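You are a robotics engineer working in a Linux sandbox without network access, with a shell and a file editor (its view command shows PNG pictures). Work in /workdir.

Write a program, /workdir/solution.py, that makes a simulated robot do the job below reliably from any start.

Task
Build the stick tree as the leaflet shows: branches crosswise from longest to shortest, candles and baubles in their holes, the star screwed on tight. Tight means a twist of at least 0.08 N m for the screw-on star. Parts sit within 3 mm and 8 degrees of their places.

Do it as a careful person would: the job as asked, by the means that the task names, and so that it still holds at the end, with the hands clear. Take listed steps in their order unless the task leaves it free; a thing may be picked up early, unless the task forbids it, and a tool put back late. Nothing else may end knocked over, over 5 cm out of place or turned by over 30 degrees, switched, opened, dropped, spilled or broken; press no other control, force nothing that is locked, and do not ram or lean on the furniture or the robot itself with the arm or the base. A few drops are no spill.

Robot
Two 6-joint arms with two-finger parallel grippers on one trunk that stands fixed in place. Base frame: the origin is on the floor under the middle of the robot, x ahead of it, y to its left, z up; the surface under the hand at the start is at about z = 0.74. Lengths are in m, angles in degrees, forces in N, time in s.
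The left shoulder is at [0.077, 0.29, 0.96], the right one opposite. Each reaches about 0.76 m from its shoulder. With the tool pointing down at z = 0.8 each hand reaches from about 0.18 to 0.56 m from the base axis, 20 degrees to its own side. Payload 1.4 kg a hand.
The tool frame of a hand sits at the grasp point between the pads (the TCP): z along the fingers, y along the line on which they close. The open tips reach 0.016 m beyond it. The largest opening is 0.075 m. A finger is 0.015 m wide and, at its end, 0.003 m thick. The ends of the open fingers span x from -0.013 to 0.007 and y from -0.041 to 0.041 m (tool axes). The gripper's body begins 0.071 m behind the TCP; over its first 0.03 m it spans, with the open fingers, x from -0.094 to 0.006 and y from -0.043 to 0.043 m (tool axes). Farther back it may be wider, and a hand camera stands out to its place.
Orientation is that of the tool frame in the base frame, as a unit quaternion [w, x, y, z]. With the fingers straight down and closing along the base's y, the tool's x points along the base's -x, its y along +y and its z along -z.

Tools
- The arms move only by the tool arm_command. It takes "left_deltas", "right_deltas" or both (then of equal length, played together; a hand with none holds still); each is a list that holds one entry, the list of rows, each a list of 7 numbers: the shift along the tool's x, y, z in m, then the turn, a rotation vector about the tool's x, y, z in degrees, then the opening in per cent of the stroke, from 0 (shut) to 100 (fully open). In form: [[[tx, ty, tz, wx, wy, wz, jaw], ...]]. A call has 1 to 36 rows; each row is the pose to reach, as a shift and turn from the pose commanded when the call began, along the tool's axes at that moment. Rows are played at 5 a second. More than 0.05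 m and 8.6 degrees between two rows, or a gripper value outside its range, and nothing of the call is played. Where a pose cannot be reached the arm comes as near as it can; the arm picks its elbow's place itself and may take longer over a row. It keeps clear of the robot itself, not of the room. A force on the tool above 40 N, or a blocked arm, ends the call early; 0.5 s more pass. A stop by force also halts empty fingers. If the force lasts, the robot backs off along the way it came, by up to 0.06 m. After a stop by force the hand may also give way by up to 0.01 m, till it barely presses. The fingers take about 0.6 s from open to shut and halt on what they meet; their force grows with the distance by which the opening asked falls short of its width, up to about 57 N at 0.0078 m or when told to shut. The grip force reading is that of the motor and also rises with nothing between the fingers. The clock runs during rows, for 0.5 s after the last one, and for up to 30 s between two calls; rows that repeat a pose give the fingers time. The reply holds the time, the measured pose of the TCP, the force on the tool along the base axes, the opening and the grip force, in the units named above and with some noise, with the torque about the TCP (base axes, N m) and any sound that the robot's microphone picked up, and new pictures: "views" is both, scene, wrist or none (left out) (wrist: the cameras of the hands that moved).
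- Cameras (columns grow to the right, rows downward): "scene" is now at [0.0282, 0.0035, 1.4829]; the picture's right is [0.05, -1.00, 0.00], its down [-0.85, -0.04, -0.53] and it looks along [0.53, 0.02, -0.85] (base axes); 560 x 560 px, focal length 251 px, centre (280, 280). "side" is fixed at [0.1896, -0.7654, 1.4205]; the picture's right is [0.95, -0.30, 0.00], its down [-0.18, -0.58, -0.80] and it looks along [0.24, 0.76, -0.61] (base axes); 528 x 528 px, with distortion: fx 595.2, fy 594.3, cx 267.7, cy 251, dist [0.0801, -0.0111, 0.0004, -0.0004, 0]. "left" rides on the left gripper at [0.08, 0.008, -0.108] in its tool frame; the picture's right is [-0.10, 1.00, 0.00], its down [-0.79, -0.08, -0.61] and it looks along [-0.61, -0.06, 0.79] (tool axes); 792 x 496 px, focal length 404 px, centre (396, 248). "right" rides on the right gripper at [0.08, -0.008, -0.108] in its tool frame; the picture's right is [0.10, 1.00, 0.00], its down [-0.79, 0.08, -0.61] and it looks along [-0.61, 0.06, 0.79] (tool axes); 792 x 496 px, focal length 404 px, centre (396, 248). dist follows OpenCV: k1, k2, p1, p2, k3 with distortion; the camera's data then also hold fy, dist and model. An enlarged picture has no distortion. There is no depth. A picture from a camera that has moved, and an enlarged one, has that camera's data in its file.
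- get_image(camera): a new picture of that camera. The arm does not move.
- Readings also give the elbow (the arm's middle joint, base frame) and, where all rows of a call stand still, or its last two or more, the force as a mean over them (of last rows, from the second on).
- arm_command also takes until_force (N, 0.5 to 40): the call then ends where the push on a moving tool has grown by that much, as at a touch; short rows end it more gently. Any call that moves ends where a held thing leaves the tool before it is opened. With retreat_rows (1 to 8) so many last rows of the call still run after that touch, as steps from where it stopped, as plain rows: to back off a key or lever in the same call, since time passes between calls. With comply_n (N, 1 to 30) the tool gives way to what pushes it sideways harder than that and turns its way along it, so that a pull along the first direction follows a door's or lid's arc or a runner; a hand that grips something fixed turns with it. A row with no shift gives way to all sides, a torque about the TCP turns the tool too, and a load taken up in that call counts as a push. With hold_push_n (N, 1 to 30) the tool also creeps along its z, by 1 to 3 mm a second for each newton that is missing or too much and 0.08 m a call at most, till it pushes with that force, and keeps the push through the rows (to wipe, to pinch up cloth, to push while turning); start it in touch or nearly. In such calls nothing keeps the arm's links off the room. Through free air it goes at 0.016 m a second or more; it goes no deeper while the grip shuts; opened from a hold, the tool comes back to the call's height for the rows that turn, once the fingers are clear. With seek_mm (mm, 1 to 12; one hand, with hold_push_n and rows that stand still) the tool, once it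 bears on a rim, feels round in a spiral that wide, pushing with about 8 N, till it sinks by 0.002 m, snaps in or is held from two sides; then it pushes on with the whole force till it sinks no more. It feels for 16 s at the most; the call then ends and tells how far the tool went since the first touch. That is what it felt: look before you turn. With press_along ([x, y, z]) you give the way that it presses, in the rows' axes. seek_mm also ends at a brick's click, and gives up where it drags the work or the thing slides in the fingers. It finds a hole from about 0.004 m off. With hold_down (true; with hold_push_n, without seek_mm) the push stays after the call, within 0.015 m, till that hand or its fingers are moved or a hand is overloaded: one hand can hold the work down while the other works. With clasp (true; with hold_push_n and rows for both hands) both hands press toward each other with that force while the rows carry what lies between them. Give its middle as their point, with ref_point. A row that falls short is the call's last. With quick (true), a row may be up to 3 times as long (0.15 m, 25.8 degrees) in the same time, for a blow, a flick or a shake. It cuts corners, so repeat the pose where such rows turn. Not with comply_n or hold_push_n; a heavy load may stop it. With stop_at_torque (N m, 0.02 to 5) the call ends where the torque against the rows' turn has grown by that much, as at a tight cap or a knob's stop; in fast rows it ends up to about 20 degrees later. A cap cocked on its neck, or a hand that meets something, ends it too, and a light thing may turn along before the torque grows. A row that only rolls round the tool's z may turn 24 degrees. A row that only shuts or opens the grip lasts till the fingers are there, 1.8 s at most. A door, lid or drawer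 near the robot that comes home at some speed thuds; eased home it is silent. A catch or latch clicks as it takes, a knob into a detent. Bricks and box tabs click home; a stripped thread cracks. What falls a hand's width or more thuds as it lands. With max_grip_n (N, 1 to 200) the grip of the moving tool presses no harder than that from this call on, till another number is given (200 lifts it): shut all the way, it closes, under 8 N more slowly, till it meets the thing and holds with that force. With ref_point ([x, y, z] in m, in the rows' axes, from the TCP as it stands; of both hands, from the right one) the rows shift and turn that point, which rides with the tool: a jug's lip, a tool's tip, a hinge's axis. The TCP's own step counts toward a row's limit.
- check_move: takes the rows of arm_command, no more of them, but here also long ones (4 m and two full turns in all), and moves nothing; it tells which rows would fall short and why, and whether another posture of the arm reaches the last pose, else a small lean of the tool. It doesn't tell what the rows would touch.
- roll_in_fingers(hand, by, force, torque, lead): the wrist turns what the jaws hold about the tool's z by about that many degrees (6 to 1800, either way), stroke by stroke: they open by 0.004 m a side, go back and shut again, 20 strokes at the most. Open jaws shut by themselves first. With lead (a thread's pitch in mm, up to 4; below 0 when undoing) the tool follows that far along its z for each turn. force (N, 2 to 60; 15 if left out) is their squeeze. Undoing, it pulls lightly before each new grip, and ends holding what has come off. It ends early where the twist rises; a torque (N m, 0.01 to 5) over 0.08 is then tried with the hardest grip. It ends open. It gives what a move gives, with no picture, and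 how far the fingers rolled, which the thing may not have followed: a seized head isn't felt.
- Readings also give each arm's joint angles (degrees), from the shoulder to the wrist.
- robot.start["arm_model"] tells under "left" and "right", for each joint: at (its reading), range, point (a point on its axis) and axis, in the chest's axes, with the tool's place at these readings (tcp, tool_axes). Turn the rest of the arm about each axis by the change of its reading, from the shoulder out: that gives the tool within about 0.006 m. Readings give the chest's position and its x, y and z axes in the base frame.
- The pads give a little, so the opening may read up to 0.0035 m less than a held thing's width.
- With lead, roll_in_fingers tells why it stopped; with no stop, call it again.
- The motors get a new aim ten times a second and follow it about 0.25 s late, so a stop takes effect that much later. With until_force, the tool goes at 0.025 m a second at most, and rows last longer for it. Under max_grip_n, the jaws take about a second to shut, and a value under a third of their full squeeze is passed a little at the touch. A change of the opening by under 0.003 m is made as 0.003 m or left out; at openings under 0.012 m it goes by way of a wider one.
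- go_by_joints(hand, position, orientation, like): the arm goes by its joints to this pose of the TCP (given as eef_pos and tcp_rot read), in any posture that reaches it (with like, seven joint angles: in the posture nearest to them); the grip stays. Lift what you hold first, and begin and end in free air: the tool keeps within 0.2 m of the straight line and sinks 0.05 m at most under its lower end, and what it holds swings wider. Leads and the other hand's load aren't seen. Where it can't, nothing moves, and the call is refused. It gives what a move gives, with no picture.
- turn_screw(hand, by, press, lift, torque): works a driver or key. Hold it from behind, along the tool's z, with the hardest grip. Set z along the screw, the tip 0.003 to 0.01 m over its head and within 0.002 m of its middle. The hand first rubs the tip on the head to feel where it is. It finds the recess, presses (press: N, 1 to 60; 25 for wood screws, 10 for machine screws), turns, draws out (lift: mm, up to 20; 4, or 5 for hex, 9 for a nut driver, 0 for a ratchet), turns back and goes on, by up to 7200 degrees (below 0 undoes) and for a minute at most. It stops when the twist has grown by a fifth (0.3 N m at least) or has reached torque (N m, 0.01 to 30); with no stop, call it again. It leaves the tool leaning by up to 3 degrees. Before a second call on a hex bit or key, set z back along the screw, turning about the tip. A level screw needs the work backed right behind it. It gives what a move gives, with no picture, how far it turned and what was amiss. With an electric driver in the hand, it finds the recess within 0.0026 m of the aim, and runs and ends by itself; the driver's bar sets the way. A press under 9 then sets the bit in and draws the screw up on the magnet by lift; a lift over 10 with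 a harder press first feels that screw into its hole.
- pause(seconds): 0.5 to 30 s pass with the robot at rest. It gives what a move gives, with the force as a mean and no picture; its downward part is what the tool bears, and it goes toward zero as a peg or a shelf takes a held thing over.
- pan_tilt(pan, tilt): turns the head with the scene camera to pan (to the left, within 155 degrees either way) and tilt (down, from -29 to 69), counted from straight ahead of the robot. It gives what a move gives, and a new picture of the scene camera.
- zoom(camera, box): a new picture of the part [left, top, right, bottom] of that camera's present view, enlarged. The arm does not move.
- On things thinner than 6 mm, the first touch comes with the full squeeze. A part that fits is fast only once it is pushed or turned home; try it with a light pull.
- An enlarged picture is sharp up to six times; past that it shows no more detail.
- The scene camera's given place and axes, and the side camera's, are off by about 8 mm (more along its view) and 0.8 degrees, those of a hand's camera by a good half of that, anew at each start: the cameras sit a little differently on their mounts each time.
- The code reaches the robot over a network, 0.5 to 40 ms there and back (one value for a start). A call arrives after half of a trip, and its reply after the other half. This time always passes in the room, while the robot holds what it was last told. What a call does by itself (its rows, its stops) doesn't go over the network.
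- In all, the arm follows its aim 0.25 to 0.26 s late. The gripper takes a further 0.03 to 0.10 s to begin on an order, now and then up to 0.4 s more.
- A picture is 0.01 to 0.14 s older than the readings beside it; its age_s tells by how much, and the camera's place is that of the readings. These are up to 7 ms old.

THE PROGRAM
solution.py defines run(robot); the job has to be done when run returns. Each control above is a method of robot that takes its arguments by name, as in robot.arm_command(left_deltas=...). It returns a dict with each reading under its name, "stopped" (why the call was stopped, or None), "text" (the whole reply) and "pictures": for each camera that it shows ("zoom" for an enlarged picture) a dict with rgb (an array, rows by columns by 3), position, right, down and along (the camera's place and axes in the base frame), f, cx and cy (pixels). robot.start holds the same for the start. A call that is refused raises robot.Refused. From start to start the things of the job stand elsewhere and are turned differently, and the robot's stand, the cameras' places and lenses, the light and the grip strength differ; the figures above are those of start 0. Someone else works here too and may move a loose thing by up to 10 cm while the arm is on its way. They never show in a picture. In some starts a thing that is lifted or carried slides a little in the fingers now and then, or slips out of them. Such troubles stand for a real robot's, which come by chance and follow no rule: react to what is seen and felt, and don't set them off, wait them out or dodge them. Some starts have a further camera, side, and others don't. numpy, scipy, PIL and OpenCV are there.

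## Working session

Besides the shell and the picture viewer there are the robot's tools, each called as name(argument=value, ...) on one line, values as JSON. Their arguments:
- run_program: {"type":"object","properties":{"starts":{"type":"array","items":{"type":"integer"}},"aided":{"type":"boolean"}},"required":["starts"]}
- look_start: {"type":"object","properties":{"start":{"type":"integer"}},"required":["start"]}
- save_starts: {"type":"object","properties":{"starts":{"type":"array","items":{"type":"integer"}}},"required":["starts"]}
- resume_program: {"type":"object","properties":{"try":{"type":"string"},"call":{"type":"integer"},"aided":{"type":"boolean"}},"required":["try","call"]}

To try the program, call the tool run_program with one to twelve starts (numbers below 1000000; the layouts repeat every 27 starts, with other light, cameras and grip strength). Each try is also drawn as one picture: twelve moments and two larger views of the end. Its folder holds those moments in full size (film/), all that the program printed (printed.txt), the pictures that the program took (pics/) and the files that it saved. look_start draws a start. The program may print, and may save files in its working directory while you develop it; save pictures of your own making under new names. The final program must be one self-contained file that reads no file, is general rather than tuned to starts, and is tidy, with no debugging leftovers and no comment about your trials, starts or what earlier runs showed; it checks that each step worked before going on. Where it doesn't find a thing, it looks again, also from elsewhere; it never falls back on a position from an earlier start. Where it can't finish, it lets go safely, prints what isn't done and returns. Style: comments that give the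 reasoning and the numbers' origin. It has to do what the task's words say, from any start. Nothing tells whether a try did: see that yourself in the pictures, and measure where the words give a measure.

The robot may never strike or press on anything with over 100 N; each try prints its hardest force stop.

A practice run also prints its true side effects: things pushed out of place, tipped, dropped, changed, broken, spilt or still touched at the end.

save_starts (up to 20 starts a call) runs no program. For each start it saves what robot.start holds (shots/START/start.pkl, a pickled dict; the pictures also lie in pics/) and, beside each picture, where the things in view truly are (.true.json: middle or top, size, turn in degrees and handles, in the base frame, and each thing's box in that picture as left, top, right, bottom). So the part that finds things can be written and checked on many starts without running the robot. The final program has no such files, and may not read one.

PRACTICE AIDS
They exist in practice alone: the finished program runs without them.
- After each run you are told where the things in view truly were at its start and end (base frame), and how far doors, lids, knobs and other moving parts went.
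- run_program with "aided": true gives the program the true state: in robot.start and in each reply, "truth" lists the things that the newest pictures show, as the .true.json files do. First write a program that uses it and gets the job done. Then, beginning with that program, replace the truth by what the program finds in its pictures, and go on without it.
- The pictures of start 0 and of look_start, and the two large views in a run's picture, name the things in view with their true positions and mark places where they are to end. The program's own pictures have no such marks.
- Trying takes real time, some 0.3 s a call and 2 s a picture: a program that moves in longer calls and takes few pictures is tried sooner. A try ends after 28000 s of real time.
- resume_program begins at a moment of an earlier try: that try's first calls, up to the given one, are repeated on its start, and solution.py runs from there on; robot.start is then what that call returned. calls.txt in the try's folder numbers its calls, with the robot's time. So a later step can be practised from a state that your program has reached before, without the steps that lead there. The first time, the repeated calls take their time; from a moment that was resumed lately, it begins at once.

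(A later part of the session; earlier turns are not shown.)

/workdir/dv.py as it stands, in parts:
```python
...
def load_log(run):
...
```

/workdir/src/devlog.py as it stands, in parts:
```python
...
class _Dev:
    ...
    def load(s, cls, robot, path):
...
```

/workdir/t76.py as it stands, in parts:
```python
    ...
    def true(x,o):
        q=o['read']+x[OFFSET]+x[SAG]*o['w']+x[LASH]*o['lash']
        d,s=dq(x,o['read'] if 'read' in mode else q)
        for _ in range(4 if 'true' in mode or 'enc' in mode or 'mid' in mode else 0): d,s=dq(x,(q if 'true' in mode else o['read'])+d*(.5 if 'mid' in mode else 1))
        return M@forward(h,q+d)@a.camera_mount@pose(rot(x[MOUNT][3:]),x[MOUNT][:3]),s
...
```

View /workdir/runs/027_start0/film.png

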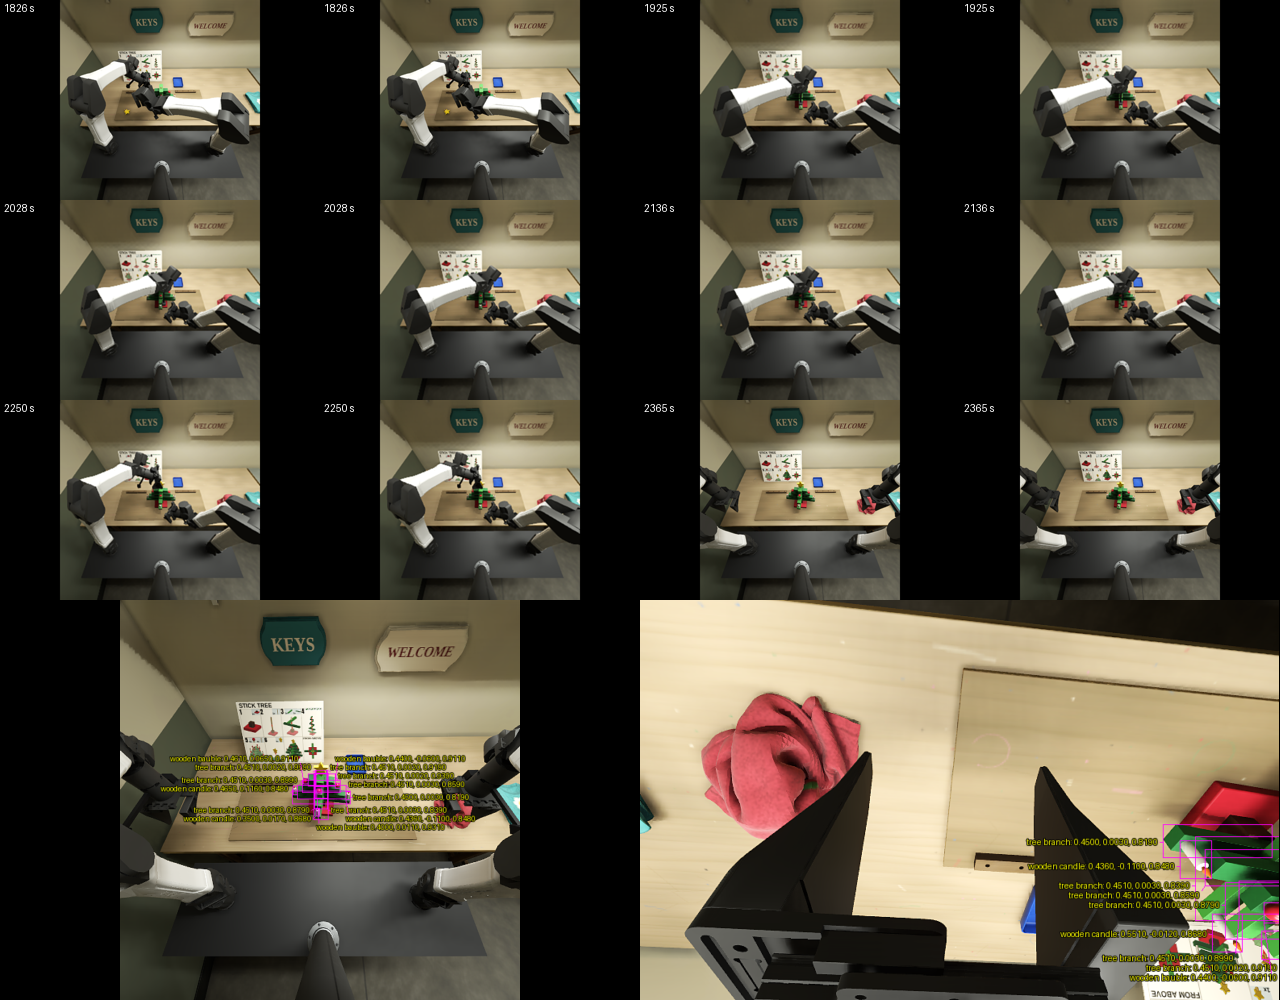

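```bash
cd /workdir && export OMP_NUM_THREADS=1; cat > tw.py <<'EOF'
from dv import *
from collections import defaultdict
for run in sys.argv[1:]:
    L=[e for e in load_log(run) if e[1] not in ('note','start')]; W=defaultdict(lambda:[0,0,0])
    for e in L:
        w=W[e[1]]; w[0]+=1; w[1]+=e[3]['wall']; w[2]+=sum(len(v[0]) for k,v in e[2].items() if 'deltas' in k)
    print(run,{k:(v[0],round(v[1]),v[2]) for k,v in W.items()},'cpu',round(L[-1][3]['cpu']))
EOF
python tw.py 027_start0 026_start0 025_start0 025_start9; ls -la --time-style=full-iso runs/027_start0/*.pkl runs/027_start0/solution.py | awk '{print $7,$9}'
```

```text
027_start0 {'arm_command': (167, 2215, 1706), 'get_image': (106, 78, 0), 'zoom': (6, 4, 0)} cpu 37
026_start0 {'arm_command': (22, 226, 272), 'get_image': (13, 10, 0), 'zoom': (5, 4, 0)} cpu 19
025_start0 {'go_by_joints': (2, 1, 0), 'arm_command': (791, 4377, 6572), 'get_image': (504, 336, 0), 'pan_tilt': (1, 1, 0), 'zoom': (68, 32, 0)} cpu 332
025_start9 {'go_by_joints': (2, 2, 0), 'arm_command': (184, 724, 2674), 'get_image': (116, 70, 0), 'pan_tilt': (1, 2, 0), 'zoom': (65, 30, 0)} cpu 91
11:01:43.174120792 runs/027_start0/log00.pkl
10:22:51.149967772 runs/027_start0/solution.py
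10:26:42.157928893 runs/027_start0/state_n18_1297.pkl
11:00:27.652814371 runs/027_start0/state_n18_1511.pkl
```

```bash
cd /workdir && ls runs/027_start0/film | tail -5; python -c "
import cv2
im=cv2.imread('runs/027_start0/film.png'); print(im.shape)
a=cv2.resize(im[750:835,275:365],None,fx=6,fy=6,interpolation=cv2.INTER_CUBIC); b=cv2.resize(im[780:980,1130:1280],None,fx=2.55,fy=2.55,interpolation=cv2.INTER_CUBIC)
import numpy as np; cv2.imwrite('tmp/a.png',np.hstack([a,b[:510]]))"; python - <<'EOF'
import json
d=json.load(open('/workdir/shots/0/pics/000_scene.true.json')); print(d.keys()); print(d['things'][1]); print({k:v for k,v in d.items() if k!='things'})
EOF
```

```text
07_2136s.png
08_2250s.png
09_2250s.png
10_2365s.png
11_2365s.png
(1000, 1280, 3)
dict_keys(['time_s', 'things'])
{'name': 'tree branch', 'centre': [0.449, 0.262, 0.759], 'size': [0.25, 0.028, 0.02], 'yaw': -90.0, 'tilt': 0, 'foot_top_z': [0.749, 0.769], 'box': [174, 276, 250, 288]}
{'time_s': 0.0}
```

View /workdir/tmp/a.png

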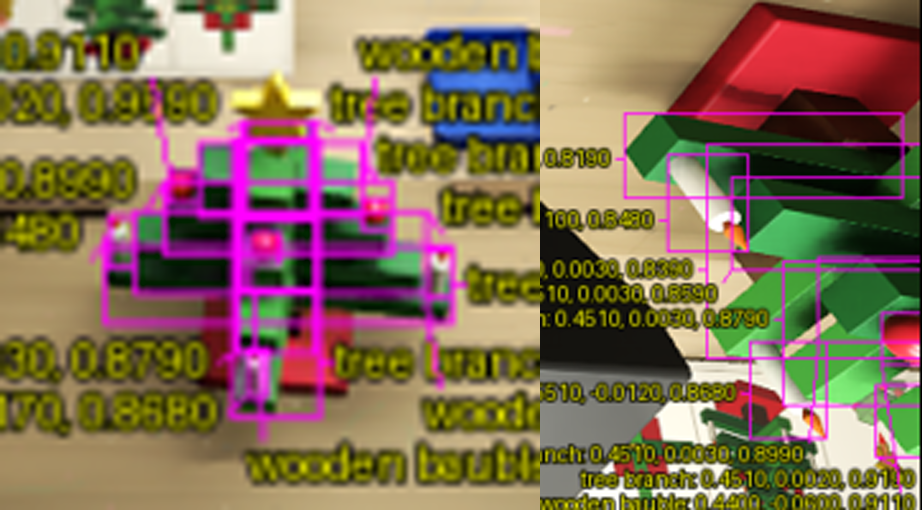

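```bash
cd /workdir && cat b.sh && wc -l src/*.py && cat src/xa.py && cat src/devlog.py && ls
```

```text
python build.py head kin shapes fit parts body survey eye arm rig plan scout handle job devlog "$@"
   229 src/arm.py
   165 src/body.py
    57 src/devlog.py
    26 src/eye.py
   262 src/fit.py
   286 src/handle.py
    14 src/head.py
   379 src/job.py
   167 src/kin.py
   150 src/parts.py
   173 src/plan.py
   288 src/rig.py
   158 src/scout.py
   176 src/shapes.py
   293 src/survey.py
    22 src/x1.py
    38 src/x2.py
    65 src/x3.py
    13 src/x4.py
    25 src/x5.py
     9 src/x6.py
    38 src/x7.py
    29 src/x8.py
    48 src/x9.py
    27 src/x_base.py
    11 src/xa.py
    23 src/xb.py
  3171 total
def run(robot):
    robot = DEV.log = _Log(robot)
    job = Job(robot)
    try:
        job.wake()
        DEV.save(job, 'awake')
        job.build()
        print('DONE')
    except (Trouble, robot.Refused) as trouble:
        print('FAILED', trouble, [s.name for s in job.empty_seats()])
    job.leave()
import pickle as _pk, time as _tm
class _Log:
    """Development only: keeps every call and reply."""
    def __init__(s, robot):
        s._r = robot; s.start = robot.start; s.Refused = robot.Refused; s.n = 0
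        s.part = 0; s.f = open('log00.pkl', 'wb'); s._w('start', {}, robot.start)
    def _w(s, name, kw, r, wall=0):
        r = dict(r); P = {}
        for c, p in (r.get('pictures') or {}).items():
            p = dict(p); p['jpg'] = cv2.imencode('.jpg', p.pop('rgb'), [cv2.IMWRITE_JPEG_QUALITY, 95, cv2.IMWRITE_JPEG_SAMPLING_FACTOR, cv2.IMWRITE_JPEG_SAMPLING_FACTOR_444])[1].tobytes(); P[c] = p
        r['pictures'] = P; r['wall'] = wall; r['cpu'] = _tm.process_time()
        _pk.dump((s.n, name, kw, r), s.f); s.f.flush()
        if s.f.tell() > 30e6: s.f.close(); s.part += 1; s.f = open('log%02d.pkl' % s.part, 'wb')
    def note(s, tag, **kw):
        _pk.dump((s.n, 'note', dict(kw, tag=tag), {}), s.f); s.f.flush()
    def __getattr__(s, name):
        fn = getattr(s._r, name)
        def call(**kw):
            t = _tm.time(); r = fn(**kw); s.n += 1; s._w(name, kw, r, _tm.time() - t); return r
        return call
np.set_printoptions(precision=4, suppress=True, linewidth=170)
class _Dev:
    log = None; k = 0; out = None
    def say(s, *a):
        if s.out is None: s.out = open('dev.txt', 'w')
        print('[%d]' % (s.log.n if s.log else 0), *a, file=s.out, flush=True)
    def look(s, rig, views, traces):
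        rec = []
        for v in views:
            pts = []
            for t in traces:
                if t.view is v and t.n:
                    uv = v.project(apply(t.thing.T, t.local))[0]; pts.append(np.column_stack([uv, (t.trust > 0.2) & (abs(t.misfit()[0]) < 1.5)]).astype(np.float32))
            rec.append((v.camera.name, np.vstack(pts) if pts else np.zeros((0, 3)), v.camera.T.copy()))
        things = {id(t.thing): t.thing for t in traces if t.n}
        if s.log: s.log.note('look', views=rec, things=[(t.name, t.T.copy(), t.seen, t.score) for t in things.values()])
    def save(s, job, tag):
        def th(t): return None if t is None else (t.name, t.T, t.doubt, {k: v for k, v in t.__dict__.items() if k not in ('shape', 'carrier')})
        A = {h: {k: (th(v) if k == 'held' else v) for k, v in a.__dict__.items()} for h, a in job.arms.items()}
        st = dict(arms=A, frame=job.bench.frame, card=job.bench.room[2].T, foot=th(job.bench.foot), loose=[th(t) for t in job.bench.loose], built=[th(t) for t in job.bench.built], head=th(job.head), lens=job.head_lens, extra=dict(tight=job.tight), seats=[None if x.thing is None else job.bench.built.index(x.thing) for x in job.seats])
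        _pk.dump(st, open('state_%s_%d.pkl' % (tag, s.log.n + s.base), 'wb')); s.say('saved', tag, s.log.n + s.base)
    base = 0
    def load(s, cls, robot, path):
        st = _pk.load(open(path, 'rb')); job = cls.__new__(cls); job.robot = robot; job.rng = np.random.default_rng(2); s.base = int(path.split('_')[-1][:-4])
        def th(x):
            if x is None: return None
            t = Thing(SHAPES.get(x[0]), x[1]); t.__dict__.update(x[3]); t.votes = t.votes if isinstance(t.votes, dict) else {}; return t
        job.arms = {}
        for h, d in st['arms'].items():
            a = Arm.__new__(Arm); a.__dict__.update(d); a.held = th(d['held']); job.arms[h] = a
            if len(a.model) == 30:
                m = MODEL_MEAN * 0; m[:18] = a.model[:18]; m[FRAME] = a.model[18:24]; m[MOUNT] = a.model[24:]; a.model = m; a.doubt = MODEL_DOUBT * 0.003; a.adopt()
        job.bench = Bench(st['frame']); job.bench.room.append(leaflet_card(st.get('card', st['frame'] @ pose(None, (0.2, 0.2, -0.009))))); job.bench.foot = th(st['foot']); job.bench.loose = [th(t) for t in st['loose']]; job.bench.built = [th(t) for t in st['built']]
        job.head = th(st['head']); job.head_lens = st['lens']; job.seats = leaflet(); job.safe = {}; job.tight = st["extra"].get("tight", False)
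        for x, i in zip(job.seats, st.get('seats', range(len(job.bench.built)))): x.thing = None if i is None else job.bench.built[i]
        return job
DEV = _Dev()
__pycache__
b.sh
build.py
dims.py
dl.sh
dv.py
e1.py
e2.py
e3.py
e4.py
e5.py
e6.py
ed.py
kin0.py
lay.py
lh.py
lk.py
mont.py
mv.py
pics
rp.py
runs
shots
sim.py
sim2.py
solution.py
src
src_bak7
src_bak8
src_bak9
start0
t1.py
t10.py
t11.py
t12.py
t13.py
t14.py
t15.py
t16.py
t17.py
t18.py
t19.py
t2.py
t20.py
t21.py
t22.py
t23.py
t24.py
t25.py
t26.py
t27.py
t28.py
t3.py
t30.py
t31.py
t32.py
t33.py
t34.py
t4.py
t40.py
t41.py
t42.py
t43.py
t5.py
t50.py
t51.py
t52.py
t6.py
t60.py
t61.py
t62.py
t63.py
t64.py
t65.py
t66.py
t67.py
t68.py
t7.py
t70.py
t71.py
t72.py
t73.py
t74.py
t75.py
t76.py
t77.py
t8.py
t80.py
t81.py
t82.py
t83.py
t84.py
t85.py
t86.py
t87.py
t9.py
t_kin.py
tm.py
tmp
tr.py
tw.py
```

```bash
cd /workdir && cat src/job.py
```

```text
# ---------------------------------------------------------------- the job

SWING = 90  # the hand turns the star this far at a time; its tips and its faces take turns between the pads


class Seat:
    """A part's place in the tree: `local` in the frame of the part that carries it, reached from `depth` above."""

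    def __init__(self, name, local, depth, on=None):
        self.name, self.local, self.depth, self.on, self.thing = name, local, depth, on, None

    def upright(self, foot):
        """Its pose in a tree with no play in its holes."""
        return (self.on.upright(foot) if self.on else foot.T) @ self.local

    def pose(self, foot):
        """Its pose on the part that carries it. Pictures hardly tell how the rod leans once the branches hide it."""
        return self.on.thing.T @ self.local if self.on and self.on.on and self.on.thing else self.upright(foot)


def leaflet():
    """The seats in the leaflet's order. Of the ornaments those at the back come first, while there is most room."""
    rod = Seat("rod", pose(None, (0, 0, SOCKET_TOP - SOCKET_DEPTH)), SOCKET_DEPTH)
    branches = []
    for level in range(len(BRANCH_LENGTHS)):
        under = SOCKET_DEPTH + level * BRANCH_HEIGHT
        branches.append(Seat(f"branch {level + 1}", pose(rot_z(0 if level % 2 else 90), (0, 0, under + BRANCH_HEIGHT / 2)),
                             ROD_LENGTH - under, rod))
    ornaments = [Seat(ORNAMENT_ON[level], pose(None, (end * (BRANCH_LENGTHS[level] / 2 - HOLE_FROM_END), 0,
                                                      BRANCH_HEIGHT / 2 - STEM_LENGTH)), STEM_LENGTH, branches[level])
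                 for level in (1, 0, 5, 4) for end in (1, -1)]
    star = Seat("star", pose(None, (0, 0, BRANCH_HEIGHT / 2 + STAR_SEAT)), branches[-1].depth - BRANCH_HEIGHT - STAR_SEAT, branches[-1])
    return [rod, *branches, *ornaments, star]


def facing(T, like):
    """The turn of T by a multiple of 90 degrees about its z that comes nearest to the pose `like`."""
    return pose(rot_z(90 * round(heading(T[:3, :3].T @ like[:3, 0]) / 90)))


def eased(start, end):
    """Angles from start to end, 6 degrees apart on the average, that set off and stop gently."""
    n = 1 + int(abs(end - start) / 6) + 2 * (abs(end - start) > 15)
    return start + (end - start) * (1 - np.cos(np.linspace(0, np.pi, n + 1)[1:])) / 2


class Job(Handler):

    def __init__(self, robot):
        super().__init__(robot)
        self.seats, self.tight = leaflet(), False
        self.safe = {}  # the poses at which parts were found to stay within reach

    def empty_seats(self, name=None):
        return [seat for seat in self.seats if seat.thing is None and name in (None, seat.name)]

    def touched(self):
        """What pictures tell of the half hidden parts is kept within the play of their holes. The socket keeps
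        the rod square, and ornaments go with their branches."""
        super().touched()
        for seat in self.seats[:-1]:
            if seat.thing and seat.name in ORNAMENTS:
                seat.thing.T = seat.pose(self.bench.foot)
            elif seat.thing:
                T = seat.upright(self.bench.foot)
                aside = 0.001 + 0.02 * max(0, T[2, 3] - BOARD_TOP - SOCKET_TOP)
                most = np.array([aside, aside, 0.0005, *np.radians((1.5, 1.5, 10 if seat.on else 0))])
                seat.thing.T = displaced(T, np.clip(difference(seat.thing.T, T), -most, most))

    def spot_of(self, seat, solids):
        T = seat.pose(self.bench.foot)
        if seat.name in ORNAMENTS:
            return hole_spot(seat.name, T, solids)
        if seat.name == "star":
            return Spot(seat.name, [shifted(T, (seat.depth - SLEEVE_SLIDE - 0.001) * UP)], 0.016, solids, True, SWING)
        return Spot(seat.name, [T], seat.depth + 0.012, solids, True)

    # ---- getting hold of the next part

    def outlook(self, thing):
        """The loose parts that will be gone when a part's turn comes, and the parts of the tree that will have come."""
        empty = self.empty_seats()
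        before = empty[:[seat.name for seat in empty].index(thing.name)]
        names = [seat.name for seat in before] + [thing.name]
        return ([t for t in self.bench.loose if t.name in names],
                [part(seat.name, seat.upright(self.bench.foot)) for seat in before])

    def make_room(self):
        """Move the parts away that the growing tree would put out of reach, while they can still be taken."""
        arms = self.arms.values()
        for thing in list(self.bench.loose):
            if thing in self.safe and gap(thing.T, self.safe[thing])[0] < 0.006 or thing not in self.bench.loose:
                continue
            gone, come = self.outlook(thing)
            later = best_move(arms, self.where_it_lies(thing, gone, come))
            if come and (later is None or later[0] > 4.5 and best_move(arms, self.where_it_lies(thing), limit=later[0] - 2)):
                goals = [self.spot_of(seat, self.solids(gone, come)) for seat in self.empty_seats(thing.name)[-2:]]
                plan = self.plan_shift(thing, goals, gone, come)
                DEV.say('endangered', thing.name, thing.p.round(3), bool(plan))
                if plan:
                    self.shift(*plan)
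                elif len(self.bench.built) < 5:  # the parts that leave the table first may open a way
                    continue
            self.safe[thing] = thing.T

    def plan_move(self, things, seats):
        """The thing that is easiest to bring to the first seat that any of them can be brought to: that thing,
        a Reach at it and the seat; or None."""
        spots = [self.where_it_lies(thing) for thing in things]
        for seat in seats if things else ():
            goal = self.spot_of(seat, self.solids([t for t in things if t in self.bench.loose]))
            moves = [(move, t) for t, spot in zip(things, spots) if (move := best_move(self.arms.values(), goal, spot))]
            if moves:
                (cost, place, take), thing = min(moves, key=lambda m: m[0][0])
                DEV.say('fetch', seat.name, self.seats.index(seat), take.arm.hand, 'cost %.1f' % cost, 'play', take.play, place.play, 'hold', (take.hold.T[:3, 3] * 1000).round(), take.hold.T[:3, 2].round(2))
                return thing, take, seat

    def fetch(self, seats):
        """Pick up a part in a hold that serves at one of the seats, and return the arm and that seat.

        Ornaments that lie go first, as few seats suit them. The hole at the back may call for a level hand,
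        which can take an ornament only out of another hole of the tree. Else the part is laid down afresh."""
        name = seats[0].name
        for _ in range(6):
            loose = [t for t in self.bench.loose if t.name == name]
            lying = [t for t in loose if lies(t)]
            lenders = {seat.thing: seat for seat in self.seats[self.seats.index(seats[0]):] if seat.name == name and seat.thing}
            goals = [self.spot_of(seat, self.solids(loose)) for seat in seats]
            move = self.plan_move(lying, seats)
            shift = None if move else first(self.plan_shift(t, goals) for t in lying)
            if not shift:
                move = move or self.plan_move(loose, seats[:1]) or self.plan_move(list(lenders), seats[:1]) or self.plan_move(loose, seats[1:])
            if move:
                thing, take, seat = move
                if thing in lenders:
                    self.vacate(lenders[thing])
                    self.bench.loose.append(thing)
                self.pick(thing, take)
                return take.arm, seat
            self.shift(*(shift or first(self.plan_shift(t, goals, anyhow=anyhow) for anyhow in (False, True) for t in loose)
                         or self.plan_clearing(loose)))
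        raise Trouble(f"the {name} stays out of reach")

    def plan_clearing(self, things):
        """A part that is in the way of taking one of the things, and how to shift it."""
        for thing, other in itertools.product(things, self.bench.loose):
            near = other is not thing and Solids([other]).gap(moved_beads(thing.T, thing.shape.beads)) < 0.1
            if near and best_move(self.arms.values(), self.where_it_lies(thing, [other])):
                if shift := self.plan_shift(other, [], anyhow=True):
                    return shift
        raise Trouble(f"there is no way to take the {things[0].name}")

    # ---- setting it into the tree

    def thread_on(self, arm, seat):
        """Lower the rod into its socket, or a branch over the rod. Returns the Reach and the eyes."""
        foot, rod = self.bench.foot, self.seats[0]
        mouth = seat.upright(foot)[:3, 3] + (seat.depth - (BRANCH_HEIGHT / 2 if seat.on else 0)) * UP
        reach, eyes = self.carry(arm, self.spot_of(seat, self.solids()), mouth + np.outer((-0.02 if seat.on else 0.002, 0.01, 0.035), UP))
        turn = facing(seat.upright(foot), reach.T)
        entered = seat.depth - (ROD_LENGTH - ROD_SHAFT)

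        def over(height):
            """A branch meets the rod where that leans to, and draws it upright on the way down."""
            lean = apply(rod.thing.T, ROD_NECK * UP) - apply(rod.upright(foot), ROD_NECK * UP) if seat.on else 0
            share = np.clip(1 - (entered - height) / min(entered, 0.036), 0, 1)
            return shifted(seat.upright(foot), share * lean * np.array([1, 1, 0]) + height * UP) @ turn

        steps = [seat.depth - 0.007, seat.depth - 0.019]
        steps += list(np.linspace(steps[-1], -0.002, 2 + int(steps[-1] / 0.045))[1:])
        for attempt in range(4):
            self.line_up(reach, lambda: over(seat.depth + 0.006), (0.0012, 0.0012, 0.003, 1.7), eyes, rod.thing or foot)
            for height in steps:
                goal = over(height) @ inv(arm.grip)
                self.line(arm, goal, 0.005 if height > entered - 0.01 else 0.008, free=False)
                DEV.say('lowered to %.3f' % height, (difference(arm.tool(), goal) * 1000).round(1))
                if arm.tool()[2, 3] - goal[2, 3] > 0.0045 - min(height, 0):
                    break
            else:
                return reach, eyes
            DEV.say('JAM')
            self.line(arm, over(seat.depth + 0.012) @ inv(arm.grip), 0.008, free=False)
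            self.touched()
        raise Trouble(f"the {seat.name} jams")

    def fill(self, arm, seat):
        """Bring what a hand holds into a seat, and see that it sits there."""
        thing = arm.held
        if seat.name in ORNAMENTS or seat.name == "star":
            reach, eyes = self.stick_in(arm, self.spot_of(seat, self.solids()), seat.on.thing, seat.local, seat.depth)
        else:
            reach, eyes = self.thread_on(arm, seat)
        T = seat.pose(self.bench.foot)
        if seat.name == "star":  # a quarter turn starts the thread before the fingers leave it
            tool = arm.tool()
            self.glide(arm, [arm.solve(turned(tool, np.radians(a) * UP, T[:3, 3])) for a in eased(0, -SWING)], free=False)
            T = arm.tool() @ arm.grip
        self.take_in(seat, thing, T)
        self.let_go(reach)
        self.look(*eyes)
        DEV.say('left', seat.name, '%.2f %d' % (thing.score, thing.seen), (difference(thing.T, seat.pose(self.bench.foot)) * 1000).round(1), 'foot', (difference(self.bench.foot.T, self.bench.frame) * 1000).round(1))
        if not (self.sits(seat) or self.confirm(seat)):
            self.vacate(seat)
            raise Trouble(f"the {seat.name} does not sit in its place")

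    def take_in(self, seat, thing, T):
        seat.thing, thing.T = thing, T
        self.bench.built.append(thing)
        self.touched()

    def vacate(self, seat):
        self.bench.built.remove(seat.thing)
        seat.thing = None

    def sits(self, seat):
        """Whether the last look showed a seat's part in its place. The star may still be high on its thread."""
        off = inv(seat.pose(self.bench.foot)) @ seat.thing.T
        high = seat.depth - 0.002 if seat.name == "star" and not self.tight else 0.002
        aside = 0.0025 + (0 if seat.name in ORNAMENTS else 0.02 * (seat.thing.p[2] - BOARD_TOP))  # the rod leans in its socket
        return seat.thing.seen >= 12 and seat.thing.score > 0.6 and np.linalg.norm(off[:2, 3]) < aside and off[2, 3] < high and off[2, 2] > 0.99

    def confirm(self, seat):
        """Whether a seat's part shows in its place from one of three sides."""
        for arm in self.sides_of(seat.thing):
            self.touched()
            self.look([arm])
            DEV.say('confirm', seat.name, '%.2f %d' % (seat.thing.score, seat.thing.seen), (difference(seat.thing.T, seat.pose(self.bench.foot)) * 1000).round(1))
            if self.sits(seat):
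                return True
        return False

    def screw_down(self):
        """Turn the star in strokes till it is tight.

        The wrist's torque reading is mostly friction, but the loose foot is a fine torque wrench: it slips on
        the board at about 0.17 N m, twice what is asked. So the last turns go in small steps, and end when
        the other hand's camera sees the foot begin to turn."""
        seat, foot = self.seats[-1], self.bench.foot
        star = seat.thing

        def tool(azimuth, lower=0.0):
            """The pads lie at the level pair of tips, and go round the foot's axis, so that they don't drag the tree."""
            R = tool_axes(azimuth, 60)
            return pose(R, (*foot.p[:2], star.p[2] + STAR_TIPS - lower) - R @ (-0.004, 0, 0.006))

        def sweep(arm):
            return [tool(heading(foot.p - arm.shoulder) + a) for a in range(-45, 56, 20)]

        def foot_heading():
            watcher = self.other(arm)
            view = View(self.hand_picture(watcher), watcher.camera()) if watcher in hands else self.head_view(corners)
            star_pose = star.T
            if self.bench.find_tree(view.fixed(), self.covers(), 0) < 0.5:
                raise Trouble("the foot is not to be seen")
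            star.T = star_pose
            return heading(foot.T[:, 0])

        corners = apply(foot.T, [(0.06 * x, 0.06 * y, 0.022) for x in (-1, 1) for y in (-1, 1)])
        arm = max(self.arms.values(), key=lambda arm: min(arm.room(arm.solve(T)) for T in sweep(arm)) + 5 * (gap(arm.tool(), star.T)[0] < 0.12))
        end, now = heading(foot.p - arm.shoulder) - 45, None
        self.park(self.other(arm))
        heights, torques = [], []
        while not self.tight:
            start = end + 55 + wrap(heading(star.T[:, 0]) - end - 55, SWING)
            if now is None:
                self.travel(arm, arm.solve(stand_off(tool(start))), FULL_OPENING)
                hands, _ = self.watch(arm, sweep(arm), corners)
                self.line(arm, tool(start), 0.008)
            else:
                self.glide(arm, [arm.solve(tool(a)) for a in eased(now, start)])
            self.touched()
            star.doubt = ((0.002,) * 3, (2, 2, 6))
            self.look(hands, None if len(hands) > 1 else foot.p)
            heights.append((inv(seat.pose(foot)) @ star.T)[2, 3])
            DEV.say('stroke', len(heights), 'height %.2f' % (heights[-1] * 1000), 'score %.2f foot %.2f %d' % (star.score, foot.score, foot.seen), (difference(foot.T, self.bench.frame)[:2] * 1000).round(1), 'yaw %.1f' % heading(foot.T[:, 0]), 'top', ((seat.on.thing.p - foot.p)[:2] * 1000).round(1), 'tq', torques[-1:])
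            # With a pitch of 1 mm, eight strokes bring it 2 mm down.
            if min(star.score, foot.score) < 0.5 or len(heights) > 8 and heights[-9] - heights[-1] < 0.0005:
                raise Trouble("the star does not follow its thread")
            self.set_jaw(arm, 0, 0, 0, max_grip_n=8)
            now, step = start, SWING + 10 if heights[-1] > 0.0007 else 10  # a stroke is 0.25 mm, a height good to 0.15
            before = foot_heading() if step == 10 else None
            while now > end and not self.tight:
                angles = eased(now, max(end, now - step))
                reply = self.glide(arm, [arm.solve(tool(a, 0.0015)) for a in angles], free=False)
                star.T, now = pose(rot_z(angles[-1] - now) @ star.T[:3, :3], star.p), angles[-1]
                torques.append(reply[arm.hand + "_wrist_torque"][2])
                if before is not None:
                    self.tight = wrap(before - foot_heading()) > 3.5
                    step = 3 if torques[-1] > np.median(torques) + 0.05 else step
                    DEV.say('   step', '%.0f' % (now - end), 'tq', torques[-1], 'yaw %.1f' % heading(foot.T[:, 0]), 'op', arm.opening)
            self.set_jaw(arm, *3 * [FULL_OPENING], max_grip_n=200)
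        self.line(arm, stand_off(arm.tool()), 0.008)

    # ---- the whole

    def account_for(self, name):
        """Look for parts of a name that are not known to be anywhere. One may have dropped into its seat."""
        for look_further in (self.survey, *[partial(self.try_seat, seat) for seat in self.empty_seats(name)], partial(self.search, name)):
            if name in self.bench.missing(self.wanted()):
                look_further()

    def try_seat(self, seat):
        DEV.say('try seat', self.seats.index(seat))
        T = self.spot_of(seat, self.solids()).poses[0][0] if seat.name == "star" else seat.pose(self.bench.foot)
        self.take_in(seat, part(seat.name, T), T)
        if not self.confirm(seat):
            self.vacate(seat)

    def inspect(self):
        """See that every part of the finished tree shows in its place. The rod is hidden by then."""
        unseen = self.seats[:0:-1]
        while unseen:
            seat = unseen[0]
            if not self.confirm(seat):
                if seat.name in ORNAMENTS:
                    self.vacate(seat)
                raise Trouble(f"the {seat.name} does not show in its place")
            unseen = [seat for seat in unseen if not self.sits(seat)]

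    def go_on_with(self, arm, seats):
        """Try one of the seats again with a part that is still in the fingers, or else lay it aside."""
        with suppress(Trouble):
            self.measure_held(arm)
        if arm.held:
            seat = first(seat for seat in seats if seat.name == arm.held.name and
                         self.spot_of(seat, self.solids()).cheapest(arm, self.present_hold(arm), MEASURED))
            self.fill(arm, seat) if seat else self.lay_aside(arm)

    def next_step(self, troubles):
        """Do what is due, the more thoroughly the more `troubles` it has had. Returns whether the tree is finished."""
        empty, holder = self.empty_seats(), first(arm for arm in self.arms.values() if arm.held)
        if holder:
            self.go_on_with(holder, self.empty_seats(empty[0].name) if troubles % 3 else [])
        elif empty:
            name = empty[0].name
            self.account_for(name)
            for thing in list(self.bench.loose):
                if undecided(thing) and thing not in self.safe or thing.name == name and troubles > 2:
                    self.examine(thing)
            if not any(t.name == name for t in self.bench.loose) and self.empty_seats(name):
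                raise Trouble(f"the {name} is not to be seen")
            self.make_room()
            if self.empty_seats(name):
                self.fill(*self.fetch(self.empty_seats(name)))
        elif not self.tight:
            self.screw_down()
        else:
            self.inspect()
            return True
        return False

    def build(self):
        """Go through the steps. After a trouble the hands draw back and the table is looked over again."""
        troubles, upset = Counter(), False
        for _ in range(3 * len(self.seats)):
            stage = len(self.bench.built)
            try:
                if upset:
                    self.draw_back()
                    self.survey()
                if self.next_step(troubles[stage]):
                    return
                DEV.save(self, 'n%d' % len(self.bench.built))
                upset = False
            except (Trouble, self.robot.Refused) as trouble:
                DEV.say('TROUBLE', trouble)
                troubles[stage], upset = troubles[stage] + 1, True
                if troubles[stage] == 9:
                    raise
        raise Trouble("too much went wrong")

    def leave(self):
        """Let go of everything, and take the hands clear."""
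        self.draw_back()
        for _, arm in itertools.product(range(3), self.arms.values()):
            with suppress(Trouble, self.robot.Refused):
                if arm.held:
                    self.lay_aside(arm)
                self.park(arm)
```

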